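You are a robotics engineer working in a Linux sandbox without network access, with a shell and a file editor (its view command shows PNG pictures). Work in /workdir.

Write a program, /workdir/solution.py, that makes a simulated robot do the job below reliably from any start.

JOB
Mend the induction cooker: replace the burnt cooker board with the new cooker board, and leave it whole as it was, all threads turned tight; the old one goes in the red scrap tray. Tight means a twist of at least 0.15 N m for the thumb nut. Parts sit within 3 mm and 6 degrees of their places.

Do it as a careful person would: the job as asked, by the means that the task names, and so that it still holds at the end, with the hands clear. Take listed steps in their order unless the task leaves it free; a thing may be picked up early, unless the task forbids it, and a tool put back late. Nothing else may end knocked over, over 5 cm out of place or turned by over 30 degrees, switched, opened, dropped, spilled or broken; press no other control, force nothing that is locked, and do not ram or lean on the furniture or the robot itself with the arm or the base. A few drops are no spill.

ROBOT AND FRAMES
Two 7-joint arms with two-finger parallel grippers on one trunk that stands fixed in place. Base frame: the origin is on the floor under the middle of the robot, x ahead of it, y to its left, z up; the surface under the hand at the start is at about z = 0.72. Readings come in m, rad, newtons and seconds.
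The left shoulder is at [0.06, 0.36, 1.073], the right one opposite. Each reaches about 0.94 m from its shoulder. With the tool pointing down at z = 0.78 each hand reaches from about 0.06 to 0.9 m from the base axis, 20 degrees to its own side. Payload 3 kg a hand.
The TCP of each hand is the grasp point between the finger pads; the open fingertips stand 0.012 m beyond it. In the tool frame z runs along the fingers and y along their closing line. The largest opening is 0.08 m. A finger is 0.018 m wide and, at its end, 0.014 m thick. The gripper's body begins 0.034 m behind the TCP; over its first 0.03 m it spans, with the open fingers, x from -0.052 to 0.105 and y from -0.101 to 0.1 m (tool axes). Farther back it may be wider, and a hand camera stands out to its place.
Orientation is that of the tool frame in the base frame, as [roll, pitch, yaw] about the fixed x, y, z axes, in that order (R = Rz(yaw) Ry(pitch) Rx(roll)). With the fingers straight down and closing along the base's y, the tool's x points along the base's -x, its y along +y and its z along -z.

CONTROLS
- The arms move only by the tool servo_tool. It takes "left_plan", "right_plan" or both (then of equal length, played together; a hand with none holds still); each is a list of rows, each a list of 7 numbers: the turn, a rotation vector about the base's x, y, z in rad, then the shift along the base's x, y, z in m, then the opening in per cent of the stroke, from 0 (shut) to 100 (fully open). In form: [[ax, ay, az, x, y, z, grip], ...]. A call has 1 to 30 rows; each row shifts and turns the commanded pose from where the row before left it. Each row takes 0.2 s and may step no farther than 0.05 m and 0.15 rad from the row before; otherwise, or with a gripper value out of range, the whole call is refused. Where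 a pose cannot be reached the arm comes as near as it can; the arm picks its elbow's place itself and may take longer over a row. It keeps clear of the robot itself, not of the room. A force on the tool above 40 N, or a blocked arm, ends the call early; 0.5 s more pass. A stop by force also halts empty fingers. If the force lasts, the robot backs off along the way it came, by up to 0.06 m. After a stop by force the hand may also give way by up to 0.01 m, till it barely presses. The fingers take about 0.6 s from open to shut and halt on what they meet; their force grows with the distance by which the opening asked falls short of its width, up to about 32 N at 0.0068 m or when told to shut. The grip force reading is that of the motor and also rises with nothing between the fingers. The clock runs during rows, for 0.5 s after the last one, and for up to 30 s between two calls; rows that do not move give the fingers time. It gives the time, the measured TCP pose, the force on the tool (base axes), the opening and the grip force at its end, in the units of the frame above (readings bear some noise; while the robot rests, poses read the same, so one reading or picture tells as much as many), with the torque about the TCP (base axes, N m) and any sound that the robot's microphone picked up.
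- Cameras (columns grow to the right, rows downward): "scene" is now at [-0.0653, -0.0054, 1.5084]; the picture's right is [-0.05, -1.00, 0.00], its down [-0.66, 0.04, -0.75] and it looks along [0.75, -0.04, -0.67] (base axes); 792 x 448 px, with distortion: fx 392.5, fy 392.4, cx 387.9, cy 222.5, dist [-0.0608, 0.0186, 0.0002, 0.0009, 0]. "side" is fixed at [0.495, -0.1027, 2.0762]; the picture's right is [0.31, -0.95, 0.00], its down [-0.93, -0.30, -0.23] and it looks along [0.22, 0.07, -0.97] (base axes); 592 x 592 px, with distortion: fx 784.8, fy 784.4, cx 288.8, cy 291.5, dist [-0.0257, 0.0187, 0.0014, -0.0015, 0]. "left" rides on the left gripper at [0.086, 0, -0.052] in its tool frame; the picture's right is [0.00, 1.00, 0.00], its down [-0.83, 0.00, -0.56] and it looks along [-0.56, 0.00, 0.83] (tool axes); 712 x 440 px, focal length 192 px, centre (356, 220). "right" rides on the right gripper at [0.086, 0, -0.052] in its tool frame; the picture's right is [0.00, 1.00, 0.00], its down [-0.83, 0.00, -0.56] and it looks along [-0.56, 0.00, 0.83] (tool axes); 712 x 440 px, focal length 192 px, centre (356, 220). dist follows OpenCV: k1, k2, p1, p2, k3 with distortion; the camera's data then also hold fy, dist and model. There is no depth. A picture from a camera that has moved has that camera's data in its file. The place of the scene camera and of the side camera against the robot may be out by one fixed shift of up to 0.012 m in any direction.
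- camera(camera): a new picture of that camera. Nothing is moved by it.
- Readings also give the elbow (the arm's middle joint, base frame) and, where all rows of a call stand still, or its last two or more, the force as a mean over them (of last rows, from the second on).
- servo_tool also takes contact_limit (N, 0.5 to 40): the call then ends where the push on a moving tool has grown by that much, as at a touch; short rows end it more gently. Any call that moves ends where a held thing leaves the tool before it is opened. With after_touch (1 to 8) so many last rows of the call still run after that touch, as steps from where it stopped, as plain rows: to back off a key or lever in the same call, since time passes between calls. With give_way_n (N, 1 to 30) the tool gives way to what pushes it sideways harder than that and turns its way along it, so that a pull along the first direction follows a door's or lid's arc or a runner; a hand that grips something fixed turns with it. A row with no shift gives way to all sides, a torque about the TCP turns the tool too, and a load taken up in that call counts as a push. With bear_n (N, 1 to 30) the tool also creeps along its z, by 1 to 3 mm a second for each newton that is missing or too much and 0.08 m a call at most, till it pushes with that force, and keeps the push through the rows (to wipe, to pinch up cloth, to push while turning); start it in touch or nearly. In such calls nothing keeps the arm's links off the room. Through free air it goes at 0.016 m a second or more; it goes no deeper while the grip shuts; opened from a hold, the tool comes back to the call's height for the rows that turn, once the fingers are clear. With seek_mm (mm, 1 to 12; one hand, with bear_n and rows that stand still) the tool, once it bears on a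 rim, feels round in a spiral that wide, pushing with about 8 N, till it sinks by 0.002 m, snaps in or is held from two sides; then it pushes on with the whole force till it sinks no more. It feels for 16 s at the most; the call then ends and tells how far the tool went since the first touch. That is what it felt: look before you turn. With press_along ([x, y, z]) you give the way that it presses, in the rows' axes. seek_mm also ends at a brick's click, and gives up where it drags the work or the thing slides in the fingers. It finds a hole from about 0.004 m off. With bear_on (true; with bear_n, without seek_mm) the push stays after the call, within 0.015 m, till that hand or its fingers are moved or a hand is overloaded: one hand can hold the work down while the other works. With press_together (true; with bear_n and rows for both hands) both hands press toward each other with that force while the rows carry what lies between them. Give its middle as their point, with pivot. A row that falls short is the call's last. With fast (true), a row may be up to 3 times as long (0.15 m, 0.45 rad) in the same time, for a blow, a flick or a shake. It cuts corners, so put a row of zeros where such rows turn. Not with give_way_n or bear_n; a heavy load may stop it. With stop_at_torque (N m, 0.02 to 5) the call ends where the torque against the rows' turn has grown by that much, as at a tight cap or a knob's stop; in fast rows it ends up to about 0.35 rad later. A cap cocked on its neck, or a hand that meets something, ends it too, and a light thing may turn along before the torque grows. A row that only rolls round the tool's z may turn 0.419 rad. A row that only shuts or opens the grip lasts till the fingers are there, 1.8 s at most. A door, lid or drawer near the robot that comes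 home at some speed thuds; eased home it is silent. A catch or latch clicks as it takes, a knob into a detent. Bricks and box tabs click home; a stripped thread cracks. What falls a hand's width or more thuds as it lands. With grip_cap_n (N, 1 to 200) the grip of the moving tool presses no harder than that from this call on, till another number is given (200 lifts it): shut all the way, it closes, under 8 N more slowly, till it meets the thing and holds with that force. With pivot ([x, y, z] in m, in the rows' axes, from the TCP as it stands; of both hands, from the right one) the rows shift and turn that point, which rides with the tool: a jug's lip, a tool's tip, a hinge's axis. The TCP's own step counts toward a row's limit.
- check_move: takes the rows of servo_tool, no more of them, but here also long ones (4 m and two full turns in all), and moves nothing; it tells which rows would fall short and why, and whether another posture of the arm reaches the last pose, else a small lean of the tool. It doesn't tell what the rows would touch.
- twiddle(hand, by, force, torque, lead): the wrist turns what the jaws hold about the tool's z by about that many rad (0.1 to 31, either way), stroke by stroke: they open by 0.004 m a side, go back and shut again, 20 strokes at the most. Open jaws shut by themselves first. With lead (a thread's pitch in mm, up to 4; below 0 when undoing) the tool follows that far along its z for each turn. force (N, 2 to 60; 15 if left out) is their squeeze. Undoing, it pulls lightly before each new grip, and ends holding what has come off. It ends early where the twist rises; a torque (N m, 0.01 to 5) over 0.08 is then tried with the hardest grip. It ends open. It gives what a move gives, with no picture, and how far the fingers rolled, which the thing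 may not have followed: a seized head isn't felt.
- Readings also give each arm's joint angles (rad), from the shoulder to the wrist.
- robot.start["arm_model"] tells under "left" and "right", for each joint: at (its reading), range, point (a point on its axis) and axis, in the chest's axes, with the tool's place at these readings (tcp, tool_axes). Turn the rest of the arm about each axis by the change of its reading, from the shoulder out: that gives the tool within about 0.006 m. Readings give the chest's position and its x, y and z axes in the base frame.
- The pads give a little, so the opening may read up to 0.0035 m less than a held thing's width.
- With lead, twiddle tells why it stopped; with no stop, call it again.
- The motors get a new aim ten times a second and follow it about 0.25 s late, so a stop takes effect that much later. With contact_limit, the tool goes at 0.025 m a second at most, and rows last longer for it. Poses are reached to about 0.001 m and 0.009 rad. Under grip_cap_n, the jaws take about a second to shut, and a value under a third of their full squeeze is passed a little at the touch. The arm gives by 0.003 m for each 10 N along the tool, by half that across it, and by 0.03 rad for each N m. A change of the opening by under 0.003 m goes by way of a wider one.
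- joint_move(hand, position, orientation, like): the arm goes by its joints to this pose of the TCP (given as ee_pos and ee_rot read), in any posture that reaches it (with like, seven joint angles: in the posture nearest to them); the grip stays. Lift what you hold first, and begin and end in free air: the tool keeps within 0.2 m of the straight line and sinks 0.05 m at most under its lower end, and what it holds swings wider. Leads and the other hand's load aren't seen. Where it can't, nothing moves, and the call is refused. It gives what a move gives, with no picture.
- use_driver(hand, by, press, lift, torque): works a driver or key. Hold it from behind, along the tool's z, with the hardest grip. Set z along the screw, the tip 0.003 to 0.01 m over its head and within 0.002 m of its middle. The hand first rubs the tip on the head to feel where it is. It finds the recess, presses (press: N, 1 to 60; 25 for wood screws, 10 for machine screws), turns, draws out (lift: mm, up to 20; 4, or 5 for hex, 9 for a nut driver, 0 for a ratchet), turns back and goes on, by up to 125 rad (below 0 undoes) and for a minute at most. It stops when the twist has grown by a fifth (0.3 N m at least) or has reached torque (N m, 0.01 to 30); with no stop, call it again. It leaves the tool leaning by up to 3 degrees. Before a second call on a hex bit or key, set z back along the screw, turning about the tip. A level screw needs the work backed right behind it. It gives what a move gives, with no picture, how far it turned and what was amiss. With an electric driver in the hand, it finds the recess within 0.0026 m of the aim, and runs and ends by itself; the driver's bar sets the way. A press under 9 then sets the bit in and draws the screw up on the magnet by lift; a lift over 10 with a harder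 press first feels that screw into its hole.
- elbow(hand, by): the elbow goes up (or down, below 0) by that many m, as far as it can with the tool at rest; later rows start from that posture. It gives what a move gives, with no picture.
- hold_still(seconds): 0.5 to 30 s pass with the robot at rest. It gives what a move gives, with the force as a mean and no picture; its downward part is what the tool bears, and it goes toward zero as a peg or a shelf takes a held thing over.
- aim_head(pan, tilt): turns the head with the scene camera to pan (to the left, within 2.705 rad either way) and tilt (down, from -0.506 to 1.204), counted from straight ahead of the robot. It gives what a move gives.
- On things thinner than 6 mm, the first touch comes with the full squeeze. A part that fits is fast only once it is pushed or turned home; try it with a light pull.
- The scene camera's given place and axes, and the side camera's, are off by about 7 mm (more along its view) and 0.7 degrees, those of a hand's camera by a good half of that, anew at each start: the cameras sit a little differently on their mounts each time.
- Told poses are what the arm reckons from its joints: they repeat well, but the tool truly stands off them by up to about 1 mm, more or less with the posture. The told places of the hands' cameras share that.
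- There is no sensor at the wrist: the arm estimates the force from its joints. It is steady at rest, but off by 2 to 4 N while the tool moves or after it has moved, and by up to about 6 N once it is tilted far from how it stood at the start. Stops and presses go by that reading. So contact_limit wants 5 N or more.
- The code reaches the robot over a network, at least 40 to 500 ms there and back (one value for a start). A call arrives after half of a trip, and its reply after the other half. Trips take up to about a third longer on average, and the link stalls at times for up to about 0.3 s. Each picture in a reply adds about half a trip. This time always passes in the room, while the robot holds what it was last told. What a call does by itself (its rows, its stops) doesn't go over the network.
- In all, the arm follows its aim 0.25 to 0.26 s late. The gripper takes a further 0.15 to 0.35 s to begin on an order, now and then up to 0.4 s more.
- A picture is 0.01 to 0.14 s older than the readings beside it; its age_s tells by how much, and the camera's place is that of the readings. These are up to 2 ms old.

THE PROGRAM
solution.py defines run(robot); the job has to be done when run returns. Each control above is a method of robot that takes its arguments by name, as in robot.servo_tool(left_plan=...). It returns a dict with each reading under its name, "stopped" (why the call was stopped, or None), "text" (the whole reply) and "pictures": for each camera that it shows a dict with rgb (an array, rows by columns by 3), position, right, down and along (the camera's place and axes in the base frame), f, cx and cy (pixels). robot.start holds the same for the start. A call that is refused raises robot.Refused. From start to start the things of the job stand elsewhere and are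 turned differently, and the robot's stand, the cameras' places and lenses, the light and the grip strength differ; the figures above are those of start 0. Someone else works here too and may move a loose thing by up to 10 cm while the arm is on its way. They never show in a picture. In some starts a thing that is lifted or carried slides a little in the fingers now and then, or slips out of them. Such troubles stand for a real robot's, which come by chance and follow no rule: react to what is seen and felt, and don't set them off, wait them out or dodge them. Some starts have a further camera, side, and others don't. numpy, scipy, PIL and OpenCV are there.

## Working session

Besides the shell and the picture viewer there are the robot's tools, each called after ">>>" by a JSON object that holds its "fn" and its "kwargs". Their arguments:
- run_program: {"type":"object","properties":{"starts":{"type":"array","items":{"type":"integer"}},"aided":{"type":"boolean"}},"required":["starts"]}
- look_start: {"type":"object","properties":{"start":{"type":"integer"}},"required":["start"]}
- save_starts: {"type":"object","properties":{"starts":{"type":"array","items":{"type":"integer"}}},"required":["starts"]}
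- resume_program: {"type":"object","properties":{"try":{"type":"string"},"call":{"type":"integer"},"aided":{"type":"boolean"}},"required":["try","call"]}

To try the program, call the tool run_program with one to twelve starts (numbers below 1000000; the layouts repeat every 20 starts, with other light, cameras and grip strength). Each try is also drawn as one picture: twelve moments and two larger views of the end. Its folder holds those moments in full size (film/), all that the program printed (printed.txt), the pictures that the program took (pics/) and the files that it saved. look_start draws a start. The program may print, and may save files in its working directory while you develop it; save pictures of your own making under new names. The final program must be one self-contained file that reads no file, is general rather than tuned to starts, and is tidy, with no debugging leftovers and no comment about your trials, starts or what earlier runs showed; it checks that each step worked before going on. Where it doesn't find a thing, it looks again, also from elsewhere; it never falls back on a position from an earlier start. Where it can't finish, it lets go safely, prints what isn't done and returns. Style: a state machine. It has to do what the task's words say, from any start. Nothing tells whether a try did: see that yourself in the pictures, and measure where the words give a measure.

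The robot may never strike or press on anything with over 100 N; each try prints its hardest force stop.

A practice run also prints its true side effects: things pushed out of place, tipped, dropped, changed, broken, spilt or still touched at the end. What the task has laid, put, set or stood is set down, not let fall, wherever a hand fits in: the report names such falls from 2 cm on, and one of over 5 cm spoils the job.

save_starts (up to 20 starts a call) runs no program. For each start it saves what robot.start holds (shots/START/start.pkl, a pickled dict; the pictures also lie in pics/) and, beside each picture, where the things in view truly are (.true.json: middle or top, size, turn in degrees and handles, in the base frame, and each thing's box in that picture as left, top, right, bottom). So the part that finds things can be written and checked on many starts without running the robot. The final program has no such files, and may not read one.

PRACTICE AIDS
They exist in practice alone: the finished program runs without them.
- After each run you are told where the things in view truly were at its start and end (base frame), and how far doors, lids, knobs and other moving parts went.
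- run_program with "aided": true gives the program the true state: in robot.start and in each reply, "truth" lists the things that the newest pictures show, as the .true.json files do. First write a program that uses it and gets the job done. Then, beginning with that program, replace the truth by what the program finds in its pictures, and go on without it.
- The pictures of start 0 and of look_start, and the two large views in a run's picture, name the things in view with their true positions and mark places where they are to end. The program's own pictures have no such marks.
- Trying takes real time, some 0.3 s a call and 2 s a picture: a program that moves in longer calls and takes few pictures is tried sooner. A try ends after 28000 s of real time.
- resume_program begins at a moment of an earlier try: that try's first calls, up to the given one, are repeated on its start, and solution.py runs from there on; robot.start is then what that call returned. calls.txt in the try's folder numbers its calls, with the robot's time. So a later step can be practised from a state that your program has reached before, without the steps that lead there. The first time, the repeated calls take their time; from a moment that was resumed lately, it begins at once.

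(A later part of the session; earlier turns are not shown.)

```bash
cd /workdir; cat src/g_job.py
```

```text
# --------------------------------------------------------------------- job

CARRY_Z = TABLE + 64 * MM  # underside of a carried part, clear of all on the cooker
PITCH = 1 * MM
ADVANCE = PITCH * STROKE / math.tau
TIGHT = 0.25  # N m, with a margin over the 0.15 asked for
JAW_ROOM = 14 * MM
TRIES = 6


class State(Enum):
    SURVEY = "find the cooker"
    DRAW_NEAR = "draw the cooker within reach"
    UNDO_NUT = "take off the thumb nuts"
    LIFT_COIL = "lift out the coil"
    SCRAP_BOARD = "put the burnt board in the tray"
    TURN_BOARD = "lay the new board ready"
    SEAT_BOARD = "seat the new board"
    SEAT_COIL = "put the coil back"
    START_NUT = "put the thumb nuts back"
    TIGHTEN_NUT = "turn the thumb nuts tight"
    PUT_BACK = "slide the cooker back to its place"
    DONE = "done"


class Job:
    def __init__(self, robot):
        self.robot = robot
        self.arms = Arm(robot, "right"), Arm(robot, "left")
        self.calibrated = set()
        across = (math.pi / 2, -math.pi / 2)
        board = dict(radius=0.085, spread=ANY_WAY, look_alikes=(math.pi,),
                     grip_height=20 * MM, grip_width=40 * MM, grip_turns=across)
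        self.cooker = Part("cooker", cooker_shape(), 0.18, is_grey, 0.04, ON_TABLE)
        self.tray = Part("tray", tray_shape(), 0.12, is_red, 0.03, ON_TABLE)
        self.coil = Part("coil", coil_shape(), 0.11, is_copper, 0.014, ANY_WAY, tuple(np.radians(range(60, 360, 60))),
                         21.5 * MM, 25.5 * MM, (0.0, *across))
        self.burnt = Part("burnt board", board_shape(BROWN), has_colour=is_brass, area=0.005, **board)
        self.board = Part("new board", board_shape(GREEN), has_colour=is_green, area=0.009, **board)
        shape = nut_shape()
        self.nuts = [Part("thumb nut", shape, 0.011, is_brass, 0.0005, UPRIGHT, (), 16.5 * MM, 21 * MM) for _ in STUDS]
        self.parts = [self.cooker, self.tray, self.coil, self.burnt, self.board, *self.nuts]
        self.seats = {self.coil: COIL_SEAT, self.burnt: BOARD_SEAT, self.board: BOARD_SEAT,
                      **dict(zip(self.nuts, NUT_SEATS))}
        self.mounted = {self.coil, self.burnt, *self.nuts}  # parts that move with the cooker
        self.to_undo, self.to_fit = list(self.nuts), self.nuts[::-1]
        self.home = None  # where the cooker stood
        self.load = None  # arm, part and the pose from which it was taken

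    # -- seeing

    def others(self, part):
        return [(other.shape, other.pose) for other in self.parts if other is not part and other.pose is not None]

    def seat(self, part):
        return self.cooker.pose @ level(*self.seats[part])

    def sees(self, view, part, anywhere=True):
        before = part.pose
        found = part.find(view, self.others(part), anywhere)
        if found and part is self.cooker:
            part.pose = level(*part.place, heading(part.pose))
            for rider in self.mounted:
                rider.pose = part.pose @ inverse(before) @ rider.pose
        return found

    def vantages(self, arm, part):
        """Places from which to look for a part, the most promising first."""
        if part.pose is not None:
            yield part.place, TABLE + 0.12, None
            yield part.place, TABLE + 0.21, None
            yield part.place, TABLE + 0.15, arm.bearing(part.place) - 1.5 * arm.side
        for x, y in ((0.76, 0.28), (0.6, 0.3), (0.62, 0.05), (0.76, 0.0), (0.76, 0.45), (0.6, 0.45)):
            yield np.array([x, y * arm.side]), TABLE + 0.19, None

    def locate(self, arm, part):
        """Looks for a part from one place after another; returns the view that shows it."""
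        for point, z, yaw in self.vantages(arm, part):
            arm.hover(point, z, yaw)
            view = arm.look()
            if self.sees(view, part):
                return view
        raise Setback(f"the {part.name} is not to be seen")

    def arm_for(self, point):
        """The arm nearer to a point, ready for work, with the other one out of the way."""
        arm, other = sorted(self.arms, key=lambda arm: gap(point, arm.shoulder) + 0.03 * arm.side)
        return self.engage(arm)

    def engage(self, arm):
        for other in self.arms:
            if other is not arm:
                other.park()
        if arm not in self.calibrated:
            self.calibrate(arm)
        return arm

    def calibrate(self, arm):
        """Finds how the hand camera sits on its mount, from views all round the cooker."""
        shape = cooker_shape()
        for part in self.mounted - {self.burnt}:
            shape.include(part.shape, self.seats[part])
        middle, views = self.cooker.place - (0.03, 0, 0), []
        for aside, twist in ((0.11, 0.0), (0, -1.2), (0, 0.0), (0, 1.2), (0, 2.4)):
            point = middle + (0, aside * arm.side, 0)
            arm.hover(point, TABLE + 0.11, arm.bearing(point) - twist * arm.side, FULL_OPENING)
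            views.append(arm.look())
        self.sees(views[2], self.cooker)
        start = level(*self.cooker.place[:2], TABLE, heading(self.cooker.pose))

        def place(values):
            return [(view, view.told @ nudge(values[:6]), shape, start @ nudge(values[6:]), ()) for view in views]

        spread = [4 * MM] * 3 + [0.005] * 3 + [10 * MM, 10 * MM, 0, 0, 0, 0.05]
        values, counts = adjust(place, spread, (12, 10, 8, 6, 4, 3, 2, 2, 1.5))
        if np.any(counts[:, 1] < LIKELY * counts[:, 0]):
            raise Setback(f"the views of the {arm.name} camera do not agree")
        arm.mount = nudge(values[:6])
        self.calibrated.add(arm)
        self.sees(arm.look(), self.cooker)

    def free_spot(self, arm, part, room, wish):
        """The bare place on the table nearest to the wished one that has so much room around it."""
        arm.park()
        colours, shown = arm.look().from_above(TABLE)
        colours = cv2.GaussianBlur(colours, (0, 0), 1.0) + 4.0
        own_side = np.linalg.norm(GRID - (0.7, 0.35 * arm.side), axis=2) < 0.25
        ratios = np.log(colours / np.median(colours[shown & own_side], axis=0))
        bare = shown & (np.ptp(ratios, axis=2) < 0.3) & (ratios.mean(2) > -0.75)
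        local = carry(inverse(self.cooker.pose), np.dstack([GRID, np.zeros(shown.shape)]))
        bare &= np.any(np.abs(local[..., :2]) > COOKER_HALF + 0.165 - min(room, 0.16) - 0.075, axis=2)
        for other in self.parts[1:]:
            if other is not part and other.pose is not None:
                bare &= np.linalg.norm(GRID - other.place[:2], axis=2) > other.radius
        clearance = CELL * cv2.distanceTransform(np.uint8(bare), cv2.DIST_L2, 5)
        usable = (clearance > room) & (np.linalg.norm(GRID - arm.shoulder, axis=2) < REACH - 0.03)
        usable &= (GRID[..., 1] - self.cooker.place[1]) * arm.side > 0
        if not usable.any():
            raise Setback(f"there is no room to set the {part.name} down")
        spots = GRID[usable]
        return spots[np.linalg.norm(spots - wish[:2], axis=1).argmin()]

    # -- handling

    def grip_turn(self, arm, part, goal=None):
        """The first way to grip a part that suits the wrist here and at the goal, if any does."""
        for turn in part.grip_turns:
            if all(arm.strain(pose @ part.hold(turn)) < EASY_TWIST for pose in (part.pose, goal) if pose is not None):
                return turn
        return None

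    def pick(self, arm, part, turn):
        """Grips a part that was just seen and lifts it."""
        opening = part.grip_width + JAW_ROOM
        for _ in range(4):
            expected = part.pose
            above = arm.aim_for(raised(part.pose @ part.hold(turn), 26 * MM))
            arm.travel(above, opening=opening)
            view = arm.look()
            if not self.sees(view, part):
                self.locate(arm, part)
            elif np.linalg.norm(part.place - expected[:3, 3]) < 6 * MM:
                break
        else:
            raise Setback(f"the {part.name} does not stay in one place")
        grasp = arm.steered(view, pose_of(arm.aim_for(part.pose @ part.hold(turn))))
        arm.play(arm.rows(np.r_[grasp[:2], arm.aim[2] - 4 * MM, grasp[3:]]))
        arm.descend(grasp)
        arm.set_jaws(0)
        if abs(arm.width - part.grip_width) > 3 * MM:
            raise Setback(f"the fingers missed the {part.name}")
        self.lift(arm, part)

    def lift(self, arm, part):
        self.mounted.discard(part)
        part.in_hand = inverse(arm.pose) @ part.pose
        self.load = arm, part, part.pose
        arm.rise(15 * MM, pace=2 * MM)
        self.check_hold(arm, part, arm.look())

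    def check_hold(self, arm, part, view):
        """Measures how a part lies in the fingers."""
        part.pose = view.tool @ part.in_hand
        if arm.width < 0.6 * part.grip_width or not self.sees(view, part, anywhere=False):
            raise Setback(f"the {part.name} is not in the fingers as it should be")
        part.in_hand = inverse(view.tool) @ part.pose

    def bring(self, arm, part, goal):
        """Carries the held part to above the goal."""
        above = arm.aim_for(raised(goal, CARRY_Z - goal[2, 3]) @ inverse(part.in_hand))
        arm.travel(above, above[2], pace=0.025)

    def line_up(self, arm, part, goal, height):
        """Steers the held part to a height straight above goal(view), by sight."""
        for step in range(6):
            view = arm.look()
            self.check_hold(arm, part, view)
            target = raised(goal(view), height)
            rim = part.radius * np.array([(1, 0, 0), (0, 1, 0), (-1, 0, 0), (0, -1, 0)])
            miss = carry(target, rim) - carry(part.pose, rim)
            if np.linalg.norm(miss[:, :2], axis=1).max() < (0.35 + 0.1 * step) * MM and np.abs(miss).max() < 1.5 * MM:
                return
            aim = arm.steered(view, target @ inverse(part.in_hand))
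            if arm.aim[2] - aim[2] > 3 * MM:
                arm.play(arm.rows(np.r_[aim[:2], arm.aim[2], aim[3:]], pace=0.01))
            arm.descend(aim)

    def rest_height(self, arm, part, goal):
        """Lowers the held part till it touches; tells how far above the goal it is then."""
        part.pose = arm.pose @ part.in_hand
        arm.touch_down(part.place[2] - goal[2, 3] + 5 * MM)
        part.pose = arm.pose @ part.in_hand
        return part.place[2] - goal[2, 3]

    def release(self, arm, part):
        arm.set_jaws(part.grip_width + JAW_ROOM)
        self.load = None
        arm.rise(30 * MM, pace=6 * MM)

    def set_down(self, arm, part, goal):
        """Puts the held part on a flat place and makes sure that it stays there."""
        self.bring(arm, part, goal)
        self.check_hold(arm, part, arm.look())
        aim = arm.aim_for(raised(goal, 6 * MM) @ inverse(part.in_hand))
        aim[2] += part.radius * tilt(pose_of(aim) @ part.in_hand)
        arm.play(arm.rows(np.r_[aim[:2], arm.aim[2], aim[3:]]))
        arm.descend(aim)
        if self.rest_height(arm, part, goal) > aim[2] - pose_of(aim)[2, 3] + 5 * MM + part.radius * tilt(part.pose):
            raise Setback(f"something is in the way of the {part.name}")
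        self.release(arm, part)
        if not self.sees(arm.look(), part):
            self.locate(arm, part)

    def seat_by_sight(self, part):
        def goal(view):
            if not self.sees(view, self.cooker, anywhere=False):
                raise Setback("the cooker is not where it was")
            return self.seat(part)
        return goal

    def insert(self, arm, part, entry):
        """Lowers the held part onto its pins or studs, whose tips are just under `entry`."""
        self.bring(arm, part, self.seat(part))
        for _ in range(5):
            self.line_up(arm, part, self.seat_by_sight(part), entry)
            height = self.rest_height(arm, part, self.seat(part))
            if height < 2 * MM:
                break
            arm.rise(entry - height, pace=2 * MM)
        else:
            raise Setback(f"the {part.name} does not go into its seat")
        self.release(arm, part)
        if not self.is_seated(arm, part):
            raise Setback(f"the {part.name} does not lie in its seat")
        self.mounted.add(part)

    def is_seated(self, arm, part):
        view = self.locate(arm, part)
        if not self.sees(view, self.cooker):
            return False
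        error = inverse(self.seat(part)) @ part.pose
        return np.linalg.norm(error[:3, 3]) < 2.5 * MM and np.linalg.norm(rotation_vector(error[:3, :3])) < 0.035

    def slide_cooker(self, distance_left):
        """Moves the cooker along its own length by the front wall till distance_left() is small."""
        arm = self.engage(self.arms[0])
        for _ in range(4):
            self.locate(arm, self.cooker)
            distance = distance_left()
            if abs(distance) < 6 * MM:
                return
            grasp = arm.aim_for(self.cooker.pose @ pose_of((*FRONT_WALL[:2], 34.5 * MM, math.pi / 2, 0, 0)))
            arm.travel(grasp + np.r_[UP * 20 * MM, 0, 0, 0], opening=18 * MM)
            arm.descend(grasp)
            arm.set_jaws(0)
            if not 1 * MM < arm.width < 6 * MM:
                raise Setback("the fingers missed the cooker's wall")
            shift = np.r_[self.cooker.pose[:3, 0], 0, 0, 0]
            slack = math.copysign(2.5 * MM, distance)
            arm.play(arm.rows(grasp + (distance + slack) * shift, pace=4 * MM) + arm.rows(grasp + distance * shift))
            for part in (self.cooker, *self.mounted):
                part.pose = level(*(distance * shift[:3])) @ part.pose
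            arm.set_jaws(18 * MM)
        raise Setback("the cooker does not follow the hand")

    # -- threads

    def centre_on(self, arm, nut, height=0.0):
        """Looks at a nut on its stud, centres the open jaws on it and tells how far it is undone."""
        view = arm.look()
        if not self.sees(view, self.cooker, anywhere=False):
            raise Setback("the cooker is not where it was")
        seat = self.seat(nut)
        guess = raised(seat, np.clip(nut.place[2] - seat[2, 3], 0, 7 * MM))
        nut.pose, share = refine([view], nut.shape, guess, (0.1 * MM, 0.1 * MM, 5 * MM, 0, 0, 0), self.others(nut))
        if share < LIKELY:
            self.mounted.discard(nut)
            raise Setback("the thumb nut is not on its stud")
        grasp = np.r_[nut.place + UP * (nut.grip_height + height), arm.aim[3], 0, 0]
        arm.descend(np.r_[arm.steered(view, pose_of(grasp))[:3], grasp[3:]])
        return nut.place[2] - seat[2, 3]

    def approach_nut(self, arm, nut, yaw):
        """Brings the open jaws around a nut on its stud; tells how far it is undone."""
        above = np.r_[nut.place + UP * (nut.grip_height + 18 * MM), yaw, 0, 0]
        arm.travel(above, opening=nut.grip_width + 9 * MM)
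        self.centre_on(arm, nut, 18 * MM)
        arm.descend(arm.changed(-18 * MM))
        return self.centre_on(arm, nut)

    def regrip(self, arm, nut, yaw, dz):
        """Opens the jaws a little and turns them back round the nut."""
        arm.play(arm.rows(opening=nut.grip_width + 8 * MM) + arm.rows(arm.changed(dz, yaw), turn=0.41))

    def comes_free(self, arm):
        """Pulls lightly at the gripped nut. A nut on its thread holds the hand back."""
        z = arm.measured[2]
        arm.rise(2.6 * MM, pace=1.3 * MM)
        free = arm.measured[2] - z > 1.7 * MM
        if not free:
            arm.rise(-2.6 * MM)
        return free

    def unscrew(self, arm, nut):
        start, end = arm.stroke_yaws(nut.place)
        undone = self.approach_nut(arm, nut, start)
        for stroke in range(1, 20):
            arm.play(arm.rows(opening=0) + arm.rows(arm.changed(ADVANCE, end), turn=0.41))
            undone += ADVANCE
            nut.pose = raised(nut.pose, ADVANCE)
            if undone > 3 * MM and self.comes_free(arm):
                nut.pose = level(*arm.pose[:3, 3] - UP * nut.grip_height, end)
                return self.lift(arm, nut)
            self.regrip(arm, nut, start, 0.0)
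            if stroke % 3 == 0:
                undone = self.centre_on(arm, nut)
        raise Setback("the thumb nut does not come off")

    def start_thread(self, arm, nut):
        """Sets the held nut on its stud and turns it till the thread has taken."""
        end, start = arm.stroke_yaws(self.seat(nut)[:3, 3])
        on_seat = self.seat_by_sight(nut)

        def goal(view):
            return frame(nut.pose[:3, :3], on_seat(view)[:3, 3])

        self.bring(arm, nut, level(*self.seat(nut)[:3, 3], start) @ frame(FINGERS_DOWN @ nut.in_hand[:3, :3], (0, 0, 0)))
        for _ in range(4):
            self.line_up(arm, nut, goal, 11 * MM)
            self.rest_height(arm, nut, self.seat(nut))
            arm.play(arm.rows(arm.changed(-ADVANCE, end), turn=0.3), stop_at_torque=0.3)
            if not self.comes_free(arm):
                nut.pose = raised(self.seat(nut), 5.5 * MM)
                self.load = None
                self.mounted.add(nut)
                return self.regrip(arm, nut, start, 0.0)
            arm.play(arm.rows(arm.changed(3 * MM)) + arm.rows(arm.changed(0.0, start), turn=0.3))
        raise Setback("the thumb nut does not take on its thread")

    def holds_twist(self, arm):
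        """Turns the nut on in small steps; tells whether it stands against the twist twice running."""
        arm.set_jaws(0)
        last = 0.0
        for _ in range(12):
            arm.play(arm.rows(arm.changed(0.0, arm.aim[3] - 0.04), turn=0.02))
            if min(last, arm.twist) > TIGHT:
                return True
            last = arm.twist
        return False

    def tighten(self, arm, nut):
        end, start = arm.stroke_yaws(nut.place)
        if gap(arm.aim, nut.place) > 3 * MM or abs(arm.aim[3] - start) > 0.1:
            self.approach_nut(arm, nut, start)
        resisted = False
        for stroke in range(20):
            if stroke % 3 == 0 or resisted or undone < 0.5 * MM:
                undone = self.centre_on(arm, nut)
            if resisted or undone < -0.3 * MM or stroke > 11:
                if undone < 1.5 * MM and self.holds_twist(arm):
                    return self.release(arm, nut)
            z = arm.measured[2]
            resisted = arm.play(arm.rows(opening=0) + arm.rows(arm.changed(-ADVANCE, end), turn=0.3), stop_at_torque=0.3)
            undone -= ADVANCE
            nut.pose = raised(nut.pose, -ADVANCE)
            self.regrip(arm, nut, start, max(z - ADVANCE, self.seat(nut)[2, 3] + nut.grip_height) - arm.measured[2])
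        raise Setback("the thumb nut does not get tight")

    # -- states: each does its step, checks it and names the next

    def survey(self):
        whole = Part("cooker", whole_shape(), 0.18, is_copper, 0.014, ANY_WAY)
        for arm in self.arms:
            arm.park()
        for arm in self.arms:
            for point, z, yaw in self.vantages(arm, whole):
                arm.hover(point * (1, 0.5), z, yaw)
                if whole.find(arm.look()):
                    self.home = self.cooker.pose = level(*whole.place[:2], TABLE, heading(whole.pose))
                    for part in self.mounted:
                        part.pose = self.seat(part)
                    self.engage(arm)
                    return State.DRAW_NEAR
            arm.park()
        raise Setback("the cooker is not to be seen")

    def draw_near(self):
        def too_far():
            x, y, _ = self.seat(self.board)[:3, 3]
            limit = min(arm.shoulder[0] + math.sqrt((REACH - 6 * MM) ** 2 - (y - arm.shoulder[1]) ** 2) for arm in self.arms)
            return min(0.0, limit - x)

        self.slide_cooker(too_far)
        return State.UNDO_NUT

    def undo_nut(self):
        nut = self.to_undo[0]
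        arm = self.arm_for(self.seat(nut)[:3, 3])
        spot = self.free_spot(arm, nut, 0.04, self.cooker.place + (-0.05, 0.2 * arm.side, 0))
        if nut in self.mounted:
            self.locate(arm, self.cooker)
            self.unscrew(arm, nut)
        else:
            self.locate(arm, nut)
            nut.pose = level(*nut.place)
            self.pick(arm, nut, 0.0)
        self.set_down(arm, nut, level(*spot, TABLE))
        self.to_undo.pop(0)
        return State.UNDO_NUT if self.to_undo else State.LIFT_COIL

    def lift_coil(self):
        arm = self.engage(self.arms[1])
        spot = self.free_spot(arm, self.coil, 0.115, self.cooker.place + (-0.03, 0.36, 0))
        self.locate(arm, self.coil)
        self.pick(arm, self.coil, self.grip_turn(arm, self.coil))
        self.set_down(arm, self.coil, level(*spot, TABLE))
        return State.SCRAP_BOARD

    def in_tray(self, arm):
        """The pose for the burnt board: along the tray, in its middle or a little nearer."""
        middle = self.tray.place[:2]
        nearer = arm.within_reach(middle) - middle
        yaw = wrap(2 * heading(self.tray.pose)) / 2
        return level(*(middle + nearer * min(1.0, 15 * MM / (np.linalg.norm(nearer) + 1e-9))), TABLE + 4 * MM, yaw)

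    def scrap_board(self):
        arm = self.engage(self.arms[1])
        self.locate(arm, self.tray)
        self.locate(arm, self.burnt)
        turn = self.grip_turn(arm, self.burnt, self.in_tray(arm))
        self.pick(arm, self.burnt, self.grip_turn(arm, self.burnt) if turn is None else turn)
        for _ in range(3):
            goal = self.in_tray(arm)
            self.bring(arm, self.burnt, goal)
            view = arm.look()
            self.check_hold(arm, self.burnt, view)
            if not self.sees(view, self.tray):
                raise Setback("the tray is not where it was")
            if gap(goal[:3, 3], self.in_tray(arm)[:3, 3]) < 8 * MM:
                break
        self.set_down(arm, self.burnt, self.in_tray(arm))
        if gap(self.burnt.place, self.tray.place) > 0.04 or self.burnt.place[2] > TABLE + 9 * MM:
            raise Setback("the burnt board does not lie in the tray")
        return State.SEAT_BOARD

    def turn_board(self):
        arm = self.engage(self.arms[0])
        spot = self.free_spot(arm, self.board, 0.095, self.cooker.place + (0, -0.3, 0))
        self.locate(arm, self.board)
        turn = self.grip_turn(arm, self.board)
        self.pick(arm, self.board, turn)
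        wanted = min(self.board.grip_turns, key=lambda turn: arm.strain(self.seat(self.board) @ self.board.hold(turn)))
        goal = min((level(*spot, TABLE, yaw) for yaw in np.radians(range(0, 360, 10))),
                   key=lambda pose: max(arm.strain(pose @ self.board.hold(way)) for way in (turn, wanted)))
        self.set_down(arm, self.board, goal)
        return State.SEAT_BOARD

    def seat_board(self):
        arm = self.engage(self.arms[0])
        self.locate(arm, self.cooker)
        self.locate(arm, self.board)
        turn = self.grip_turn(arm, self.board, self.seat(self.board))
        if turn is None or gap(self.board.place, arm.shoulder) > REACH + 15 * MM:
            return State.TURN_BOARD
        self.pick(arm, self.board, turn)
        self.insert(arm, self.board, 14 * MM)
        return State.SEAT_COIL

    def seat_coil(self):
        arm = self.engage(self.arms[1])
        self.locate(arm, self.cooker)
        self.locate(arm, self.coil)
        self.pick(arm, self.coil, self.grip_turn(arm, self.coil, self.seat(self.coil)))
        self.insert(arm, self.coil, 17 * MM)
        return State.START_NUT

    def start_nut(self):
        nut = self.to_fit[0]
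        arm = self.arm_for(self.seat(nut)[:3, 3])
        self.locate(arm, nut)
        nut.pose = level(*nut.place)
        self.pick(arm, nut, 0.0)
        self.start_thread(arm, nut)
        return State.TIGHTEN_NUT

    def tighten_nut(self):
        nut = self.to_fit[0]
        if nut not in self.mounted:
            return State.START_NUT
        self.tighten(self.arm_for(nut.place), nut)
        self.to_fit.pop(0)
        return State.START_NUT if self.to_fit else State.PUT_BACK

    def put_back(self):
        self.slide_cooker(lambda: (self.home[:3, 3] - self.cooker.place) @ self.cooker.pose[:3, 0])
        return State.DONE

    # -- running

    def let_go(self):
        """Leaves the hands empty: a part that is still held goes back to where it was taken from."""
        if self.load:
            arm, part, origin = self.load
            self.load = None
            part.pose = arm.pose @ part.in_hand
            if arm.width < 0.6 * part.grip_width:
                part.pose = level(*part.place[:2], TABLE, heading(part.pose))
            else:
                self.bring(arm, part, origin)
                self.rest_height(arm, part, origin)
        for arm in self.arms:
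            if arm.aim[2] < TRAVEL_Z:
                arm.set_jaws(max(arm.opening, arm.width + 10 * MM))
                arm.rise(TRAVEL_Z - arm.aim[2], pace=0.01)

    def run(self):
        state, setbacks = State.SURVEY, 0
        while state is not State.DONE and setbacks < TRIES:
            try:
                if setbacks:
                    self.let_go()
                state, setbacks = getattr(self, state.name.lower())(), 0
            except (Setback, self.robot.Refused) as trouble:
                setbacks += 1
                print(f"While trying to {state.value}: {trouble}")
        with suppress(Setback, self.robot.Refused):
            self.let_go()
        for arm in self.arms:
            with suppress(Setback, self.robot.Refused):
                arm.park()
        left = [later.value for later in list(State)[list(State).index(state):-1]]
        print("Not done: " + "; ".join(left) if left else "The cooker is mended.")


def run(robot):
    Job(robot).run()
```

>>> {"fn": "run_program", "kwargs": {"starts": [0,1,7,12], "aided": true}}

```text
start 0: the program ran to its end; ended at 2115 s after 1270 calls; force stops 0; side effects: ic base was pushed out of place; picture: runs/012_start0/film.png
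truly, at the start (base frame, m): new cooker board middle [0.811, -0.274, 0.744], turned -146.0 degrees; heating coil middle [0.757, 0.01, 0.769], turned -90.0 degrees; thumb nut middle [0.808, -0.069, 0.772], turned -90.0 degrees; thumb nut middle [0.808, 0.089, 0.772], turned -90.0 degrees; thumb nut middle [0.663, 0.01, 0.772], turned -90.0 degrees; burnt cooker board middle [0.815, 0.01, 0.744], turned -90.0 degrees; scrap top [0.836, 0.288, 0.724], turned -92.0 degrees; spare board pad middle [0.838, -0.24, 0.725], turned -125.0 degrees; opened induction cooker middle [0.745, 0.01, 0.745], turned -90.0 degrees; red scrap tray middle [0.836, 0.288, 0.731], turned -92.0 degrees
truly, at the end (base frame, m): new cooker board middle [0.719, 0.04, 0.744], turned -87.0 degrees; heating coil middle [0.661, 0.037, 0.769], turned -87.0 degrees; thumb nut middle [0.625, -0.201, 0.727], turned -133.0 degrees; thumb nut middle [0.708, 0.118, 0.772], turned -29.0 degrees; thumb nut middle [0.574, -0.203, 0.727], turned -143.0 degrees; burnt cooker board middle [0.835, 0.286, 0.738], turned -92.0 degrees; scrap top [0.836, 0.288, 0.724], turned -92.0 degrees; red scrap tray middle [0.836, 0.288, 0.731], turned -92.0 degrees; spare board pad middle [0.838, -0.24, 0.725], turned -125.0 degrees; opened induction cooker middle [0.649, 0.036, 0.745], turned -87.0 degrees
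While trying to turn the thumb nuts tight: the thumb nut does not get tight
   at t=878 call 491
While trying to turn the thumb nuts tight: the left arm fell short of its aim
   at t=932 call 516
While trying to turn the thumb nuts tight: the thumb nut does not get tight
   at t=1239 call 709
While trying to turn the thumb nuts tight: the thumb nut does not get tight
   at t=1528 call 895
While trying to turn the thumb nuts tight: the thumb nut does not get tight
   at t=1820 call 1081
While trying to turn the thumb nuts tight: the thumb nut does not get tight
   at t=2109 call 1267
Not done: turn the thumb nuts tight; slide the cooker back to its place
   at t=2115 call 1270

start 1: the program ran to its end; ended at 1036 s after 472 calls; force stops 0; side effects: none; picture: runs/012_start1/film.png
truly, at the start (base frame, m): new cooker board middle [0.671, -0.246, 0.741], turned -165.0 degrees; heating coil middle [0.757, 0.01, 0.769], turned -90.0 degrees; thumb nut middle [0.808, -0.069, 0.772], turned -90.0 degrees; thumb nut middle [0.808, 0.089, 0.772], turned -90.0 degrees; thumb nut middle [0.663, 0.01, 0.772], turned -90.0 degrees; burnt cooker board middle [0.815, 0.01, 0.744], turned -90.0 degrees; scrap top [0.814, 0.326, 0.724], turned -59.0 degrees; opened induction cooker middle [0.745, 0.01, 0.745], turned -90.0 degrees; spare board pad middle [0.771, -0.232, 0.725], turned -88.0 degrees; red scrap tray middle [0.814, 0.326, 0.731], turned -59.0 degrees
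truly, at the end (base frame, m): new cooker board middle [0.818, 0.004, 0.744], turned -90.0 degrees; heating coil middle [0.761, 0.003, 0.769], turned -90.0 degrees; thumb nut middle [0.811, -0.075, 0.772], turned -5.0 degrees; thumb nut middle [0.812, 0.082, 0.772], turned 1.0 degrees; thumb nut middle [0.666, 0.004, 0.772], turned 2.0 degrees; burnt cooker board middle [0.814, 0.327, 0.738], turned -59.0 degrees; scrap top [0.814, 0.326, 0.724], turned -59.0 degrees; spare board pad middle [0.771, -0.232, 0.725], turned -88.0 degrees; red scrap tray middle [0.814, 0.326, 0.731], turned -59.0 degrees
The cooker is mended.
   at t=1036 call 472

start 7: the program ran to its end; ended at 1083 s after 541 calls; force stops 0; side effects: none; picture: runs/012_start7/film.png
truly, at the start (base frame, m): new cooker board middle [0.798, -0.409, 0.743], turned 52.0 degrees; heating coil middle [0.757, -0.09, 0.769], turned -90.0 degrees; thumb nut middle [0.808, -0.169, 0.772], turned -90.0 degrees; thumb nut middle [0.808, -0.011, 0.772], turned -90.0 degrees; thumb nut middle [0.663, -0.09, 0.772], turned -90.0 degrees; burnt cooker board middle [0.815, -0.09, 0.744], turned -90.0 degrees; scrap top [0.764, 0.21, 0.724], turned -55.0 degrees; red scrap tray middle [0.764, 0.21, 0.731], turned -55.0 degrees; opened induction cooker middle [0.745, -0.09, 0.745], turned -90.0 degrees
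truly, at the end (base frame, m): new cooker board middle [0.818, -0.097, 0.744], turned -92.0 degrees; heating coil middle [0.76, -0.095, 0.769], turned -92.0 degrees; thumb nut middle [0.808, -0.176, 0.772], turned 2.0 degrees; thumb nut middle [0.813, -0.018, 0.772], turned -2.0 degrees; thumb nut middle [0.665, -0.092, 0.772], turned 4.0 degrees; burnt cooker board middle [0.763, 0.209, 0.738], turned -55.0 degrees; scrap top [0.764, 0.21, 0.724], turned -55.0 degrees; red scrap tray middle [0.764, 0.21, 0.731], turned -55.0 degrees; spare board pad middle [0.844, -0.335, 0.725], turned -110.0 degrees; opened induction cooker middle [0.747, -0.095, 0.745], turned -92.0 degrees
While trying to lay the new board ready: stopped in row 12 (right hand): the held thing left the tool
   at t=531 call 265
While trying to lay the new board ready: stopped in row 7 (right hand): the held thing left the tool
   at t=554 call 279
The cooker is mended.
   at t=1083 call 541

start 12: the program ran to its end; ended at 979 s after 533 calls; force stops 0; side effects: none; picture: runs/012_start12/film.png
truly, at the start (base frame, m): new cooker board middle [0.843, -0.235, 0.744], turned 178.0 degrees; heating coil middle [0.757, 0.01, 0.769], turned -90.0 degrees; thumb nut middle [0.808, -0.069, 0.772], turned -90.0 degrees; thumb nut middle [0.808, 0.089, 0.772], turned -90.0 degrees; thumb nut middle [0.663, 0.01, 0.772], turned -90.0 degrees; burnt cooker board middle [0.815, 0.01, 0.744], turned -90.0 degrees; scrap top [0.816, 0.292, 0.724], turned -106.0 degrees; spare board pad middle [0.861, -0.247, 0.725], turned -82.0 degrees; red scrap tray middle [0.816, 0.292, 0.731], turned -106.0 degrees; opened induction cooker middle [0.745, 0.01, 0.745], turned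 -90.0 degrees
truly, at the end (base frame, m): new cooker board middle [0.816, 0.01, 0.744], turned -89.0 degrees; heating coil middle [0.758, 0.009, 0.769], turned -89.0 degrees; thumb nut middle [0.811, -0.069, 0.772], turned -4.0 degrees; thumb nut middle [0.808, 0.089, 0.772], turned -2.0 degrees; thumb nut middle [0.664, 0.008, 0.772], turned 14.0 degrees; burnt cooker board middle [0.813, 0.292, 0.738], turned -107.0 degrees; scrap top [0.816, 0.292, 0.724], turned -106.0 degrees; red scrap tray middle [0.816, 0.292, 0.731], turned -106.0 degrees; spare board pad middle [0.861, -0.247, 0.725], turned -82.0 degrees
The cooker is mended.
   at t=979 call 533
```

```bash
cd /workdir; ls runs/012_start0; grep -v '   \. ' runs/012_start0/dbg.txt | cut -c1-170 | head -230
```

```text
calls.txt
dbg.txt
film
film.png
pics
printed.txt
solution.py
views.pkl
   0.0 #0 > survey
   5.6 #4   find cooker True (743.0 11.0 716.0 y-0.20 t0.26) 0.84 true(745 10 720 y0 t0) 2.5s
   5.6 #4 > calibrate right
  19.6 #14   find cooker True (742.9 10.6 716.2 y-0.15 t0.04) 0.87 true(745 10 720 y0 t0) 0.0s
  19.6 #15   find cooker True (744.4 9.5 719.8 y-0.04 t0.03) 0.90 true(745 10 720 y0 t0) 0.0s
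  19.6 #15   mount [-0.8  2.6 -3.1] [-3.5 -2.5 -5.4]
  19.6 #15 < survey State.DRAW_NEAR 
  19.6 #15 > draw_near
  24.8 #17   find cooker True (744.2 9.6 719.9 y-0.02 t0.00) 0.90 true(745 10 720 y0 t0) 0.0s
  40.2 #24   find cooker True (675.9 7.5 720.0 y-0.31 t0.00) 0.92 true(677 8 720 y0 t0) 0.0s
  40.2 #24 < draw_near State.UNDO_NUT 
  40.2 #24 > undo_nut
  40.2 #24 > free_spot right thumb nut  
  44.1 #26 < free_spot [ 0.626 -0.202] true(740 -71 764 y0 t0)
  48.2 #28   find cooker True (675.9 7.7 720.1 y-0.34 t0.00) 0.90 true(677 8 720 y0 t0) 0.0s
  52.5 #29 > centre_on right thumb nut 
  52.5 #30   find cooker True (676.0 7.4 720.2 y-0.36 t0.01) 0.90 true(677 8 720 y0 t0) 0.0s
  53.7 #31 < centre_on -0.00010192075985360205 true(740 -71 764 y0 t0)
  55.6 #32 > centre_on right thumb nut
  55.6 #33   find cooker True (676.2 7.8 720.4 y-0.35 t0.02) 0.82 true(677 8 720 y0 t0) 0.0s
  56.8 #34 < centre_on -9.553783504234747e-05 true(740 -71 764 y0 t0)
  76.6 #40 > centre_on right thumb nut
  76.6 #41   find cooker True (676.2 7.7 720.3 y-0.25 t0.02) 0.85 true(677 8 720 y0 t0) 0.0s
  77.8 #42 < centre_on 0.0019774812110188167 true(740 -71 766 y-34 t0)
  88.2 #45 > comes_free right
  90.1 #47 < comes_free False 
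  96.9 #49 > comes_free right
  98.9 #51 < comes_free False 
 102.2 #52 > centre_on right thumb nut
 102.2 #53   find cooker True (676.4 7.6 720.2 y-0.33 t0.02) 0.86 true(677 8 720 y0 t0) 0.0s
 103.4 #54 < centre_on 0.0038878549459768763 true(740 -71 768 y-68 t0)
 106.7 #55 > comes_free right
 108.6 #57 < comes_free False 
 115.0 #59 > comes_free right
 117.1 #61 < comes_free False 
 124.5 #63 > comes_free right
 126.4 #65 < comes_free False 
 130.6 #66 > centre_on right thumb nut
 130.6 #67   find cooker True (676.0 7.4 720.2 y-0.41 t0.01) 0.89 true(677 8 720 y0 t0) 0.0s
 131.8 #68 < centre_on 0.00582215571995659 true(739 -72 770 y-100 t0)
 135.1 #69 > comes_free right
 136.2 #70 < comes_free True 
 138.4 #72   find thumb nut True (737.8 -71.9 788.1 y171.93 t0.00) 0.82 true(739 -71 789 y129 t0) 0.0s
 138.4 #72 > set_down right thumb nut 
 144.0 #74   find thumb nut True (624.3 -201.7 788.7 y0.20 t0.00) 0.92 true(625 -202 789 y-43 t1) 0.0s
 149.8 #76 > rest_height right thumb nut 
 154.4 #77 < rest_height -0.0006627220434406444 true(625 -202 789 y-43 t1)
 157.4 #80   find thumb nut True (625.4 -201.2 718.3 y-0.14 t0.00) 1.00 true(625 -201 720 y-43 t0) 0.0s
 157.4 #80 < undo_nut State.UNDO_NUT 
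 157.4 #80 > undo_nut
 157.4 #80 > free_spot right thumb nut  
 161.2 #82 < free_spot [ 0.576 -0.2  ] true(595 8 764 y0 t0)
 164.4 #84   find cooker True (675.8 7.1 719.9 y-0.49 t0.03) 0.94 true(677 8 720 y0 t0) 0.0s
 167.9 #85 > centre_on right thumb nut 
 167.9 #86   find cooker True (676.2 7.0 720.1 y-0.53 t0.00) 0.91 true(677 8 720 y0 t0) 0.0s
 169.8 #87 < centre_on -8.809510550200628e-05 true(595 8 764 y0 t0)
 171.7 #88 > centre_on right thumb nut
 171.7 #89   find cooker True (676.2 7.1 720.3 y-0.52 t0.04) 0.90 true(677 8 720 y0 t0) 0.0s
 172.9 #90 < centre_on -4.308314235934585e-05 true(595 8 764 y0 t0)
 192.7 #96 > centre_on right thumb nut
 192.7 #97   find cooker True (675.9 6.9 720.2 y-0.50 t0.04) 0.89 true(676 8 720 y0 t0) 0.0s
 193.9 #98 < centre_on 0.0017521954904229364 true(594 8 766 y-35 t0)
 203.6 #101 > comes_free right
 205.5 #103 < comes_free False 
 211.9 #105 > comes_free right
 213.9 #107 < comes_free False 
 218.0 #108 > centre_on right thumb nut
 218.0 #109   find cooker True (675.6 7.3 720.3 y-0.46 t0.03) 0.90 true(676 8 720 y0 t0) 0.0s
 219.2 #110 < centre_on 0.003743685975327593 true(594 8 768 y-67 t0)
 222.3 #111 > comes_free right
 224.3 #113 < comes_free False 
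 230.6 #115 > comes_free right
 232.6 #117 < comes_free False 
 240.0 #119 > comes_free right
 242.0 #121 < comes_free False 
 245.1 #122 > centre_on right thumb nut
 245.1 #123   find cooker True (675.0 7.6 720.4 y-0.62 t0.03) 0.90 true(676 8 720 y-1 t0) 0.0s
 246.3 #124 < centre_on 0.005690652187060885 true(594 9 770 y-99 t0)
 249.9 #125 > comes_free right
 251.2 #126 < comes_free True 
 253.5 #128   find thumb nut True (592.7 8.1 788.0 y-176.54 t0.00) 0.94 true(594 9 789 y130 t0) 0.0s
 253.5 #128 > set_down right thumb nut 
 259.0 #130   find thumb nut True (577.7 -202.8 784.0 y0.17 t0.00) 0.84 true(576 -203 786 y-53 t1) 0.0s
 264.5 #132 > rest_height right thumb nut 
 269.5 #133 < rest_height -0.001893047623873212 true(576 -203 786 y-53 t1)
 272.4 #136   find thumb nut True (574.8 -202.9 718.3 y0.37 t0.00) 1.00 true(574 -203 720 y-53 t0) 0.0s
 272.4 #136 < undo_nut State.UNDO_NUT 
 272.4 #136 > undo_nut
 275.2 #137 > calibrate left
 288.4 #147   find cooker True (676.9 6.1 720.1 y-0.58 t0.03) 0.92 true(676 8 720 y-1 t0) 0.0s
 288.4 #148   find cooker True (676.0 7.9 719.8 y-0.94 t0.01) 0.94 true(676 8 720 y-1 t0) 0.0s
 288.4 #148   mount [ 2.  -1.4 -0.9] [ 1.9 -4.4  4.8]
 288.4 #148 > free_spot left thumb nut  
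 294.3 #150 < free_spot [0.626 0.218] true(740 86 764 y-1 t0)
 297.6 #152   find cooker True (676.6 8.5 719.9 y-0.87 t0.02) 0.87 true(676 8 720 y-1 t0) 0.0s
 302.6 #153 > centre_on left thumb nut 
 302.6 #154   find cooker True (675.4 8.2 720.1 y-0.90 t0.05) 0.90 true(676 8 720 y-1 t0) 0.0s
 303.8 #155 < centre_on -0.00014468179936277803 true(740 86 764 y-1 t0)
 305.6 #156 > centre_on left thumb nut
 305.6 #157   find cooker True (675.3 7.9 720.3 y-0.89 t0.04) 0.86 true(676 8 720 y-1 t0) 0.0s
 306.8 #158 < centre_on -0.00018121101903145753 true(740 86 764 y-1 t0)
 326.6 #164 > centre_on left thumb nut
 326.6 #165   find cooker True (675.7 7.8 720.4 y-1.00 t0.04) 0.88 true(676 8 720 y-1 t0) 0.0s
 327.8 #166 < centre_on 0.001727774081857092 true(741 86 766 y-33 t0)
 337.7 #169 > comes_free left
 339.6 #171 < comes_free False 
 346.2 #173 > comes_free left
 348.1 #175 < comes_free False 
 351.4 #176 > centre_on left thumb nut
 351.4 #177   find cooker True (675.8 7.6 720.2 y-0.84 t0.02) 0.88 true(676 8 720 y-1 t0) 0.0s
 352.6 #178 < centre_on 0.0036470766707767943 true(740 86 768 y-66 t0)
 355.9 #179 > comes_free left
 358.6 #181 < comes_free False 
 366.7 #183 > comes_free left
 368.7 #185 < comes_free False 
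 376.4 #187 > comes_free left
 378.4 #189 < comes_free False 
 381.7 #190 > centre_on left thumb nut
 381.7 #191   find cooker True (675.7 7.6 720.3 y-0.95 t0.03) 0.88 true(676 7 720 y-1 t0) 0.0s
 382.9 #192 < centre_on 0.005520186792915882 true(741 85 770 y-101 t0)
 385.9 #193 > comes_free left
 387.1 #194 < comes_free True 
 389.3 #196   find thumb nut True (739.8 84.7 789.0 y58.22 t0.00) 0.62 true(740 85 789 y128 t0) 0.0s
 389.3 #196 > set_down left thumb nut 
 391.9 #198   find thumb nut True (626.7 217.9 786.9 y0.05 t0.00) 0.89 true(626 218 787 y70 t0) 0.0s
 397.8 #200 > rest_height left thumb nut 
 402.3 #201 < rest_height -0.0007040241138815961 true(626 218 787 y70 t0)
 405.8 #204   find thumb nut True (625.9 217.9 719.1 y0.23 t0.00) 1.00 true(625 218 720 y69 t0) 0.0s
 405.8 #204 < undo_nut State.LIFT_COIL 
 405.8 #204 > lift_coil
 405.8 #204 > free_spot left coil  
 408.6 #206 < free_spot [0.642 0.368] true(688 7 758 y-1 t0)
 411.9 #208   find coil True (688.3 7.0 757.9 y-1.03 t0.12) 0.78 true(688 7 758 y-1 t0) 0.0s
 411.9 #208 > pick left coil 
 413.9 #210   find coil True (688.2 7.5 757.8 y-1.09 t0.15) 0.74 true(688 7 758 y-1 t0) 0.0s
 420.8 #215   find coil True (688.5 7.7 773.7 y-1.10 t0.00) 0.80 true(689 8 774 y-1 t0) 0.0s
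 420.8 #215 > set_down left coil 
 424.9 #217   find coil True (642.0 368.2 784.1 y-0.27 t0.00) 0.76 true(642 368 784 y0 t0) 0.0s
 430.8 #219 > rest_height left coil 
 434.1 #220 < rest_height -0.0005656680122098079 true(642 368 784 y0 t0)
 436.8 #223   find coil True (642.2 368.0 719.6 y-0.34 t0.00) 0.87 true(642 368 720 y0 t0) 0.0s
 436.8 #223 < lift_coil State.SCRAP_BOARD 
 436.8 #223 > scrap_board
 440.1 #225   find tray True (835.3 287.2 719.7 y-2.73 t0.05) 1.00 true(836 288 720 y-2 t0) 0.4s
 443.2 #227   find burnt board True (746.4 6.8 730.1 y-1.06 t0.37) 0.77 true(747 7 730 y-1 t0) 0.0s
 443.2 #227 > pick left burnt board 
 446.4 #229   find burnt board True (746.5 6.9 730.4 y-1.04 t0.35) 0.72 true(747 7 730 y-1 t0) 2.8s
 456.7 #234   find burnt board True (747.1 7.5 746.1 y-0.77 t0.35) 0.66 true(747 6 744 y-1 t0) 0.2s
 461.1 #236   find burnt board True (834.6 287.6 784.8 y-2.78 t0.00) 0.67 true(834 287 783 y-2 t1) 0.2s
 461.1 #236   find tray True (836.0 288.0 719.4 y-2.66 t0.06) 0.66 true(836 288 720 y-2 t0) 0.7s
 461.1 #236 > set_down left burnt board 
 463.3 #238   find burnt board True (835.4 288.0 784.9 y-2.76 t0.00) 0.66 true(835 287 784 y-2 t0) 0.2s
 469.6 #240 > rest_height left burnt board 
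 473.3 #241 < rest_height 0.0006854166059009348 true(835 287 784 y-2 t0)
 476.6 #244   find burnt board True (834.9 286.4 724.5 y-2.93 t0.00) 0.64 true(835 286 724 y-2 t0) 3.2s
 476.6 #244 < scrap_board State.SEAT_BOARD 
 476.6 #244 > seat_board
 487.6 #247   find cooker True (675.8 6.8 719.9 y-0.82 t0.03) 0.91 true(677 7 720 y-1 t0) 0.0s
 490.1 #249   find new board True (810.3 -275.4 729.9 y-55.98 t0.41) 0.92 true(811 -274 730 y-56 t0) 0.7s
 490.1 #249 > pick right new board 
 493.9 #251   find new board True (809.8 -274.6 730.6 y-55.90 t0.08) 0.90 true(811 -274 730 y-56 t0) 0.0s
 501.5 #256   find new board True (810.1 -274.0 745.4 y-55.82 t0.00) 0.83 true(811 -274 745 y-56 t0) 0.0s
 501.5 #256 > insert right new board 
 505.8 #257 > line_up right new board  
 505.8 #258   find new board True (744.2 5.1 783.3 y-1.37 t0.00) 0.79 true(745 5 783 y-1 t0) 0.0s
 505.8 #258   find cooker True (675.6 7.0 720.2 y-0.80 t0.02) 0.71 true(677 7 720 y-1 t0) 0.2s
 510.7 #261   find new board True (745.8 5.2 744.9 y-1.08 t0.00) 0.79 true(746 5 743 y-1 t1) 0.0s
 510.7 #261   find cooker True (675.3 7.0 720.3 y-0.76 t0.06) 0.78 true(677 7 720 y-1 t0) 0.0s
 512.0 #263   find new board True (745.4 6.3 743.6 y-0.58 t0.00) 0.80 true(746 6 742 y0 t0) 0.0s
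 512.0 #263   find cooker True (675.4 7.3 720.5 y-0.79 t0.06) 0.80 true(677 7 720 y-1 t0) 0.0s
 512.0 #263 > rest_height right new board 
 517.7 #264 < rest_height 0.000363321286980689 true(746 6 742 y0 t0)
 520.7 #266 > is_seated right new board
 523.6 #268   find new board True (746.2 6.6 729.8 y-0.56 t0.00) 0.88 true(747 7 730 y-1 t0) 0.0s
 523.6 #268   find cooker True (675.6 7.0 720.1 y-0.81 t0.05) 0.95 true(677 7 720 y-1 t0) 0.0s
 523.6 #268 < is_seated True true(747 7 730 y-1 t0)
 523.6 #268 < seat_board State.SEAT_COIL 
 523.6 #268 > seat_coil
 530.6 #271   find cooker True (676.8 7.8 720.1 y-1.00 t0.02) 0.91 true(677 7 720 y-1 t0) 0.0s
 533.7 #273   find coil True (642.0 368.2 719.3 y-0.35 t0.00) 0.92 true(642 368 720 y0 t0) 0.0s
 533.7 #273 > pick left coil 
 535.4 #275   find coil True (642.2 368.1 719.4 y-0.33 t0.00) 0.85 true(642 368 720 y0 t0) 0.0s
 542.5 #280   find coil True (642.4 368.9 735.4 y-0.33 t0.00) 0.75 true(643 369 735 y0 t0) 0.0s
 542.5 #280 > insert left coil 
 547.3 #281 > line_up left coil  
 547.3 #282   find coil True (689.7 7.4 784.1 y-1.10 t0.00) 0.79 true(690 7 784 y-1 t0) 0.0s
 547.3 #282   find cooker True (676.7 7.8 720.2 y-0.98 t0.02) 0.84 true(677 7 720 y-1 t0) 0.0s
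 549.8 #285   find coil True (689.1 7.4 775.4 y-1.09 t0.00) 0.79 true(689 7 774 y-1 t0) 0.0s
 549.8 #285   find cooker True (676.6 7.7 720.1 y-1.00 t0.02) 0.94 true(677 7 720 y-1 t0) 0.0s
 551.1 #287   find coil True (688.2 7.7 775.4 y-1.12 t0.00) 0.79 true(688 7 775 y-1 t0) 0.0s
 551.1 #287   find cooker True (676.5 7.9 719.9 y-1.02 t0.03) 0.93 true(677 7 720 y-1 t0) 0.0s
 551.1 #287 > rest_height left coil 
 557.8 #288 < rest_height 0.0001850353779236924 true(688 7 775 y-1 t0)
 561.0 #290 > is_seated left coil
 562.7 #292   find coil True (688.5 7.1 757.9 y-1.02 t0.00) 0.80 true(689 7 758 y-1 t0) 0.0s
 562.7 #292   find cooker True (676.5 7.8 720.0 y-0.98 t0.01) 0.94 true(677 7 720 y-1 t0) 0.0s
 562.7 #292 < is_seated True true(689 7 758 y-1 t0)
 562.7 #292 < seat_coil State.START_NUT 
 562.7 #292 > start_nut
 564.9 #294   find thumb nut True (625.9 217.9 719.3 y0.23 t0.00) 1.00 true(625 218 720 y69 t0) 0.0s
 564.9 #294 > pick left thumb nut 
 566.9 #296   find thumb nut True (603.7 287.9 720.1 y0.00 t0.00) 0.81 true(604 288 720 y69 t0) 0.1s
 569.8 #298   find thumb nut True (604.1 288.2 719.4 y0.00 t0.00) 1.00 true(604 288 720 y69 t0) 0.0s
 576.8 #303   find thumb nut True (604.9 288.3 733.9 y-0.08 t0.00) 0.89 true(604 288 735 y69 t0) 0.0s
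 580.8 #304 > line_up left thumb nut  
 580.8 #305   find thumb nut True (741.1 85.6 784.2 y58.29 t0.00) 0.63 true(741 85 785 y128 t0) 0.0s
 580.8 #305   find cooker True (675.6 7.4 720.1 y-1.03 t0.04) 0.92 true(677 7 720 y-1 t0) 0.0s
 583.5 #308   find thumb nut True (739.8 85.2 776.0 y58.28 t0.00) 0.61 true(740 85 776 y128 t0) 0.0s
 583.5 #308   find cooker True (675.4 7.8 720.2 y-1.01 t0.04) 0.83 true(677 7 720 y-1 t0) 0.0s
 584.7 #310   find thumb nut True (739.3 84.0 775.7 y58.28 t0.00) 0.71 true(740 85 775 y128 t0) 0.0s
 584.7 #310   find cooker True (675.6 7.7 720.1 y-1.02 t0.04) 0.85 true(677 7 720 y-1 t0) 0.0s
 585.9 #312   find thumb nut True (740.1 84.9 775.7 y58.29 t0.00) 0.67 true(742 86 775 y128 t0) 0.0s
 585.9 #312   find cooker True (675.4 7.7 720.2 y-1.01 t0.04) 0.81 true(677 7 720 y-1 t0) 0.0s
 585.9 #312 > rest_height left thumb nut 
 588.9 #313 < rest_height 0.007047295718468405 true(742 86 775 y128 t0)
 592.4 #314 > comes_free left
 594.3 #316 < comes_free False 
 598.2 #317 < start_nut State.TIGHTEN_NUT 
 598.2 #317 > tighten_nut
 598.2 #317 > centre_on left thumb nut
 598.2 #318   find cooker True (675.5 8.3 720.1 y-0.90 t0.03) 0.75 true(677 8 720 y-1 t0) 0.0s
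 599.5 #319 < centre_on 0.0053663636357830224 true(741 86 770 y-106 t0)
 622.6 #325 > centre_on left thumb nut
 622.6 #326   find cooker True (675.2 8.8 720.3 y-0.69 t0.03) 0.77 true(676 8 720 y0 t0) 0.0s
 623.9 #327 < centre_on 0.003571760288173298 true(740 87 768 y-73 t0)
 646.8 #333 > centre_on left thumb nut
 646.8 #334   find cooker True (674.8 8.8 720.3 y-0.63 t0.04) 0.77 true(676 8 720 y0 t0) 0.0s
 648.0 #335 < centre_on 0.0016046502578599409 true(740 87 766 y-38 t0)
 664.3 #339 > centre_on left thumb nut
 664.3 #340   find cooker True (675.0 9.1 720.2 y-0.43 t0.03) 0.68 true(676 9 720 y0 t0) 0.1s
```

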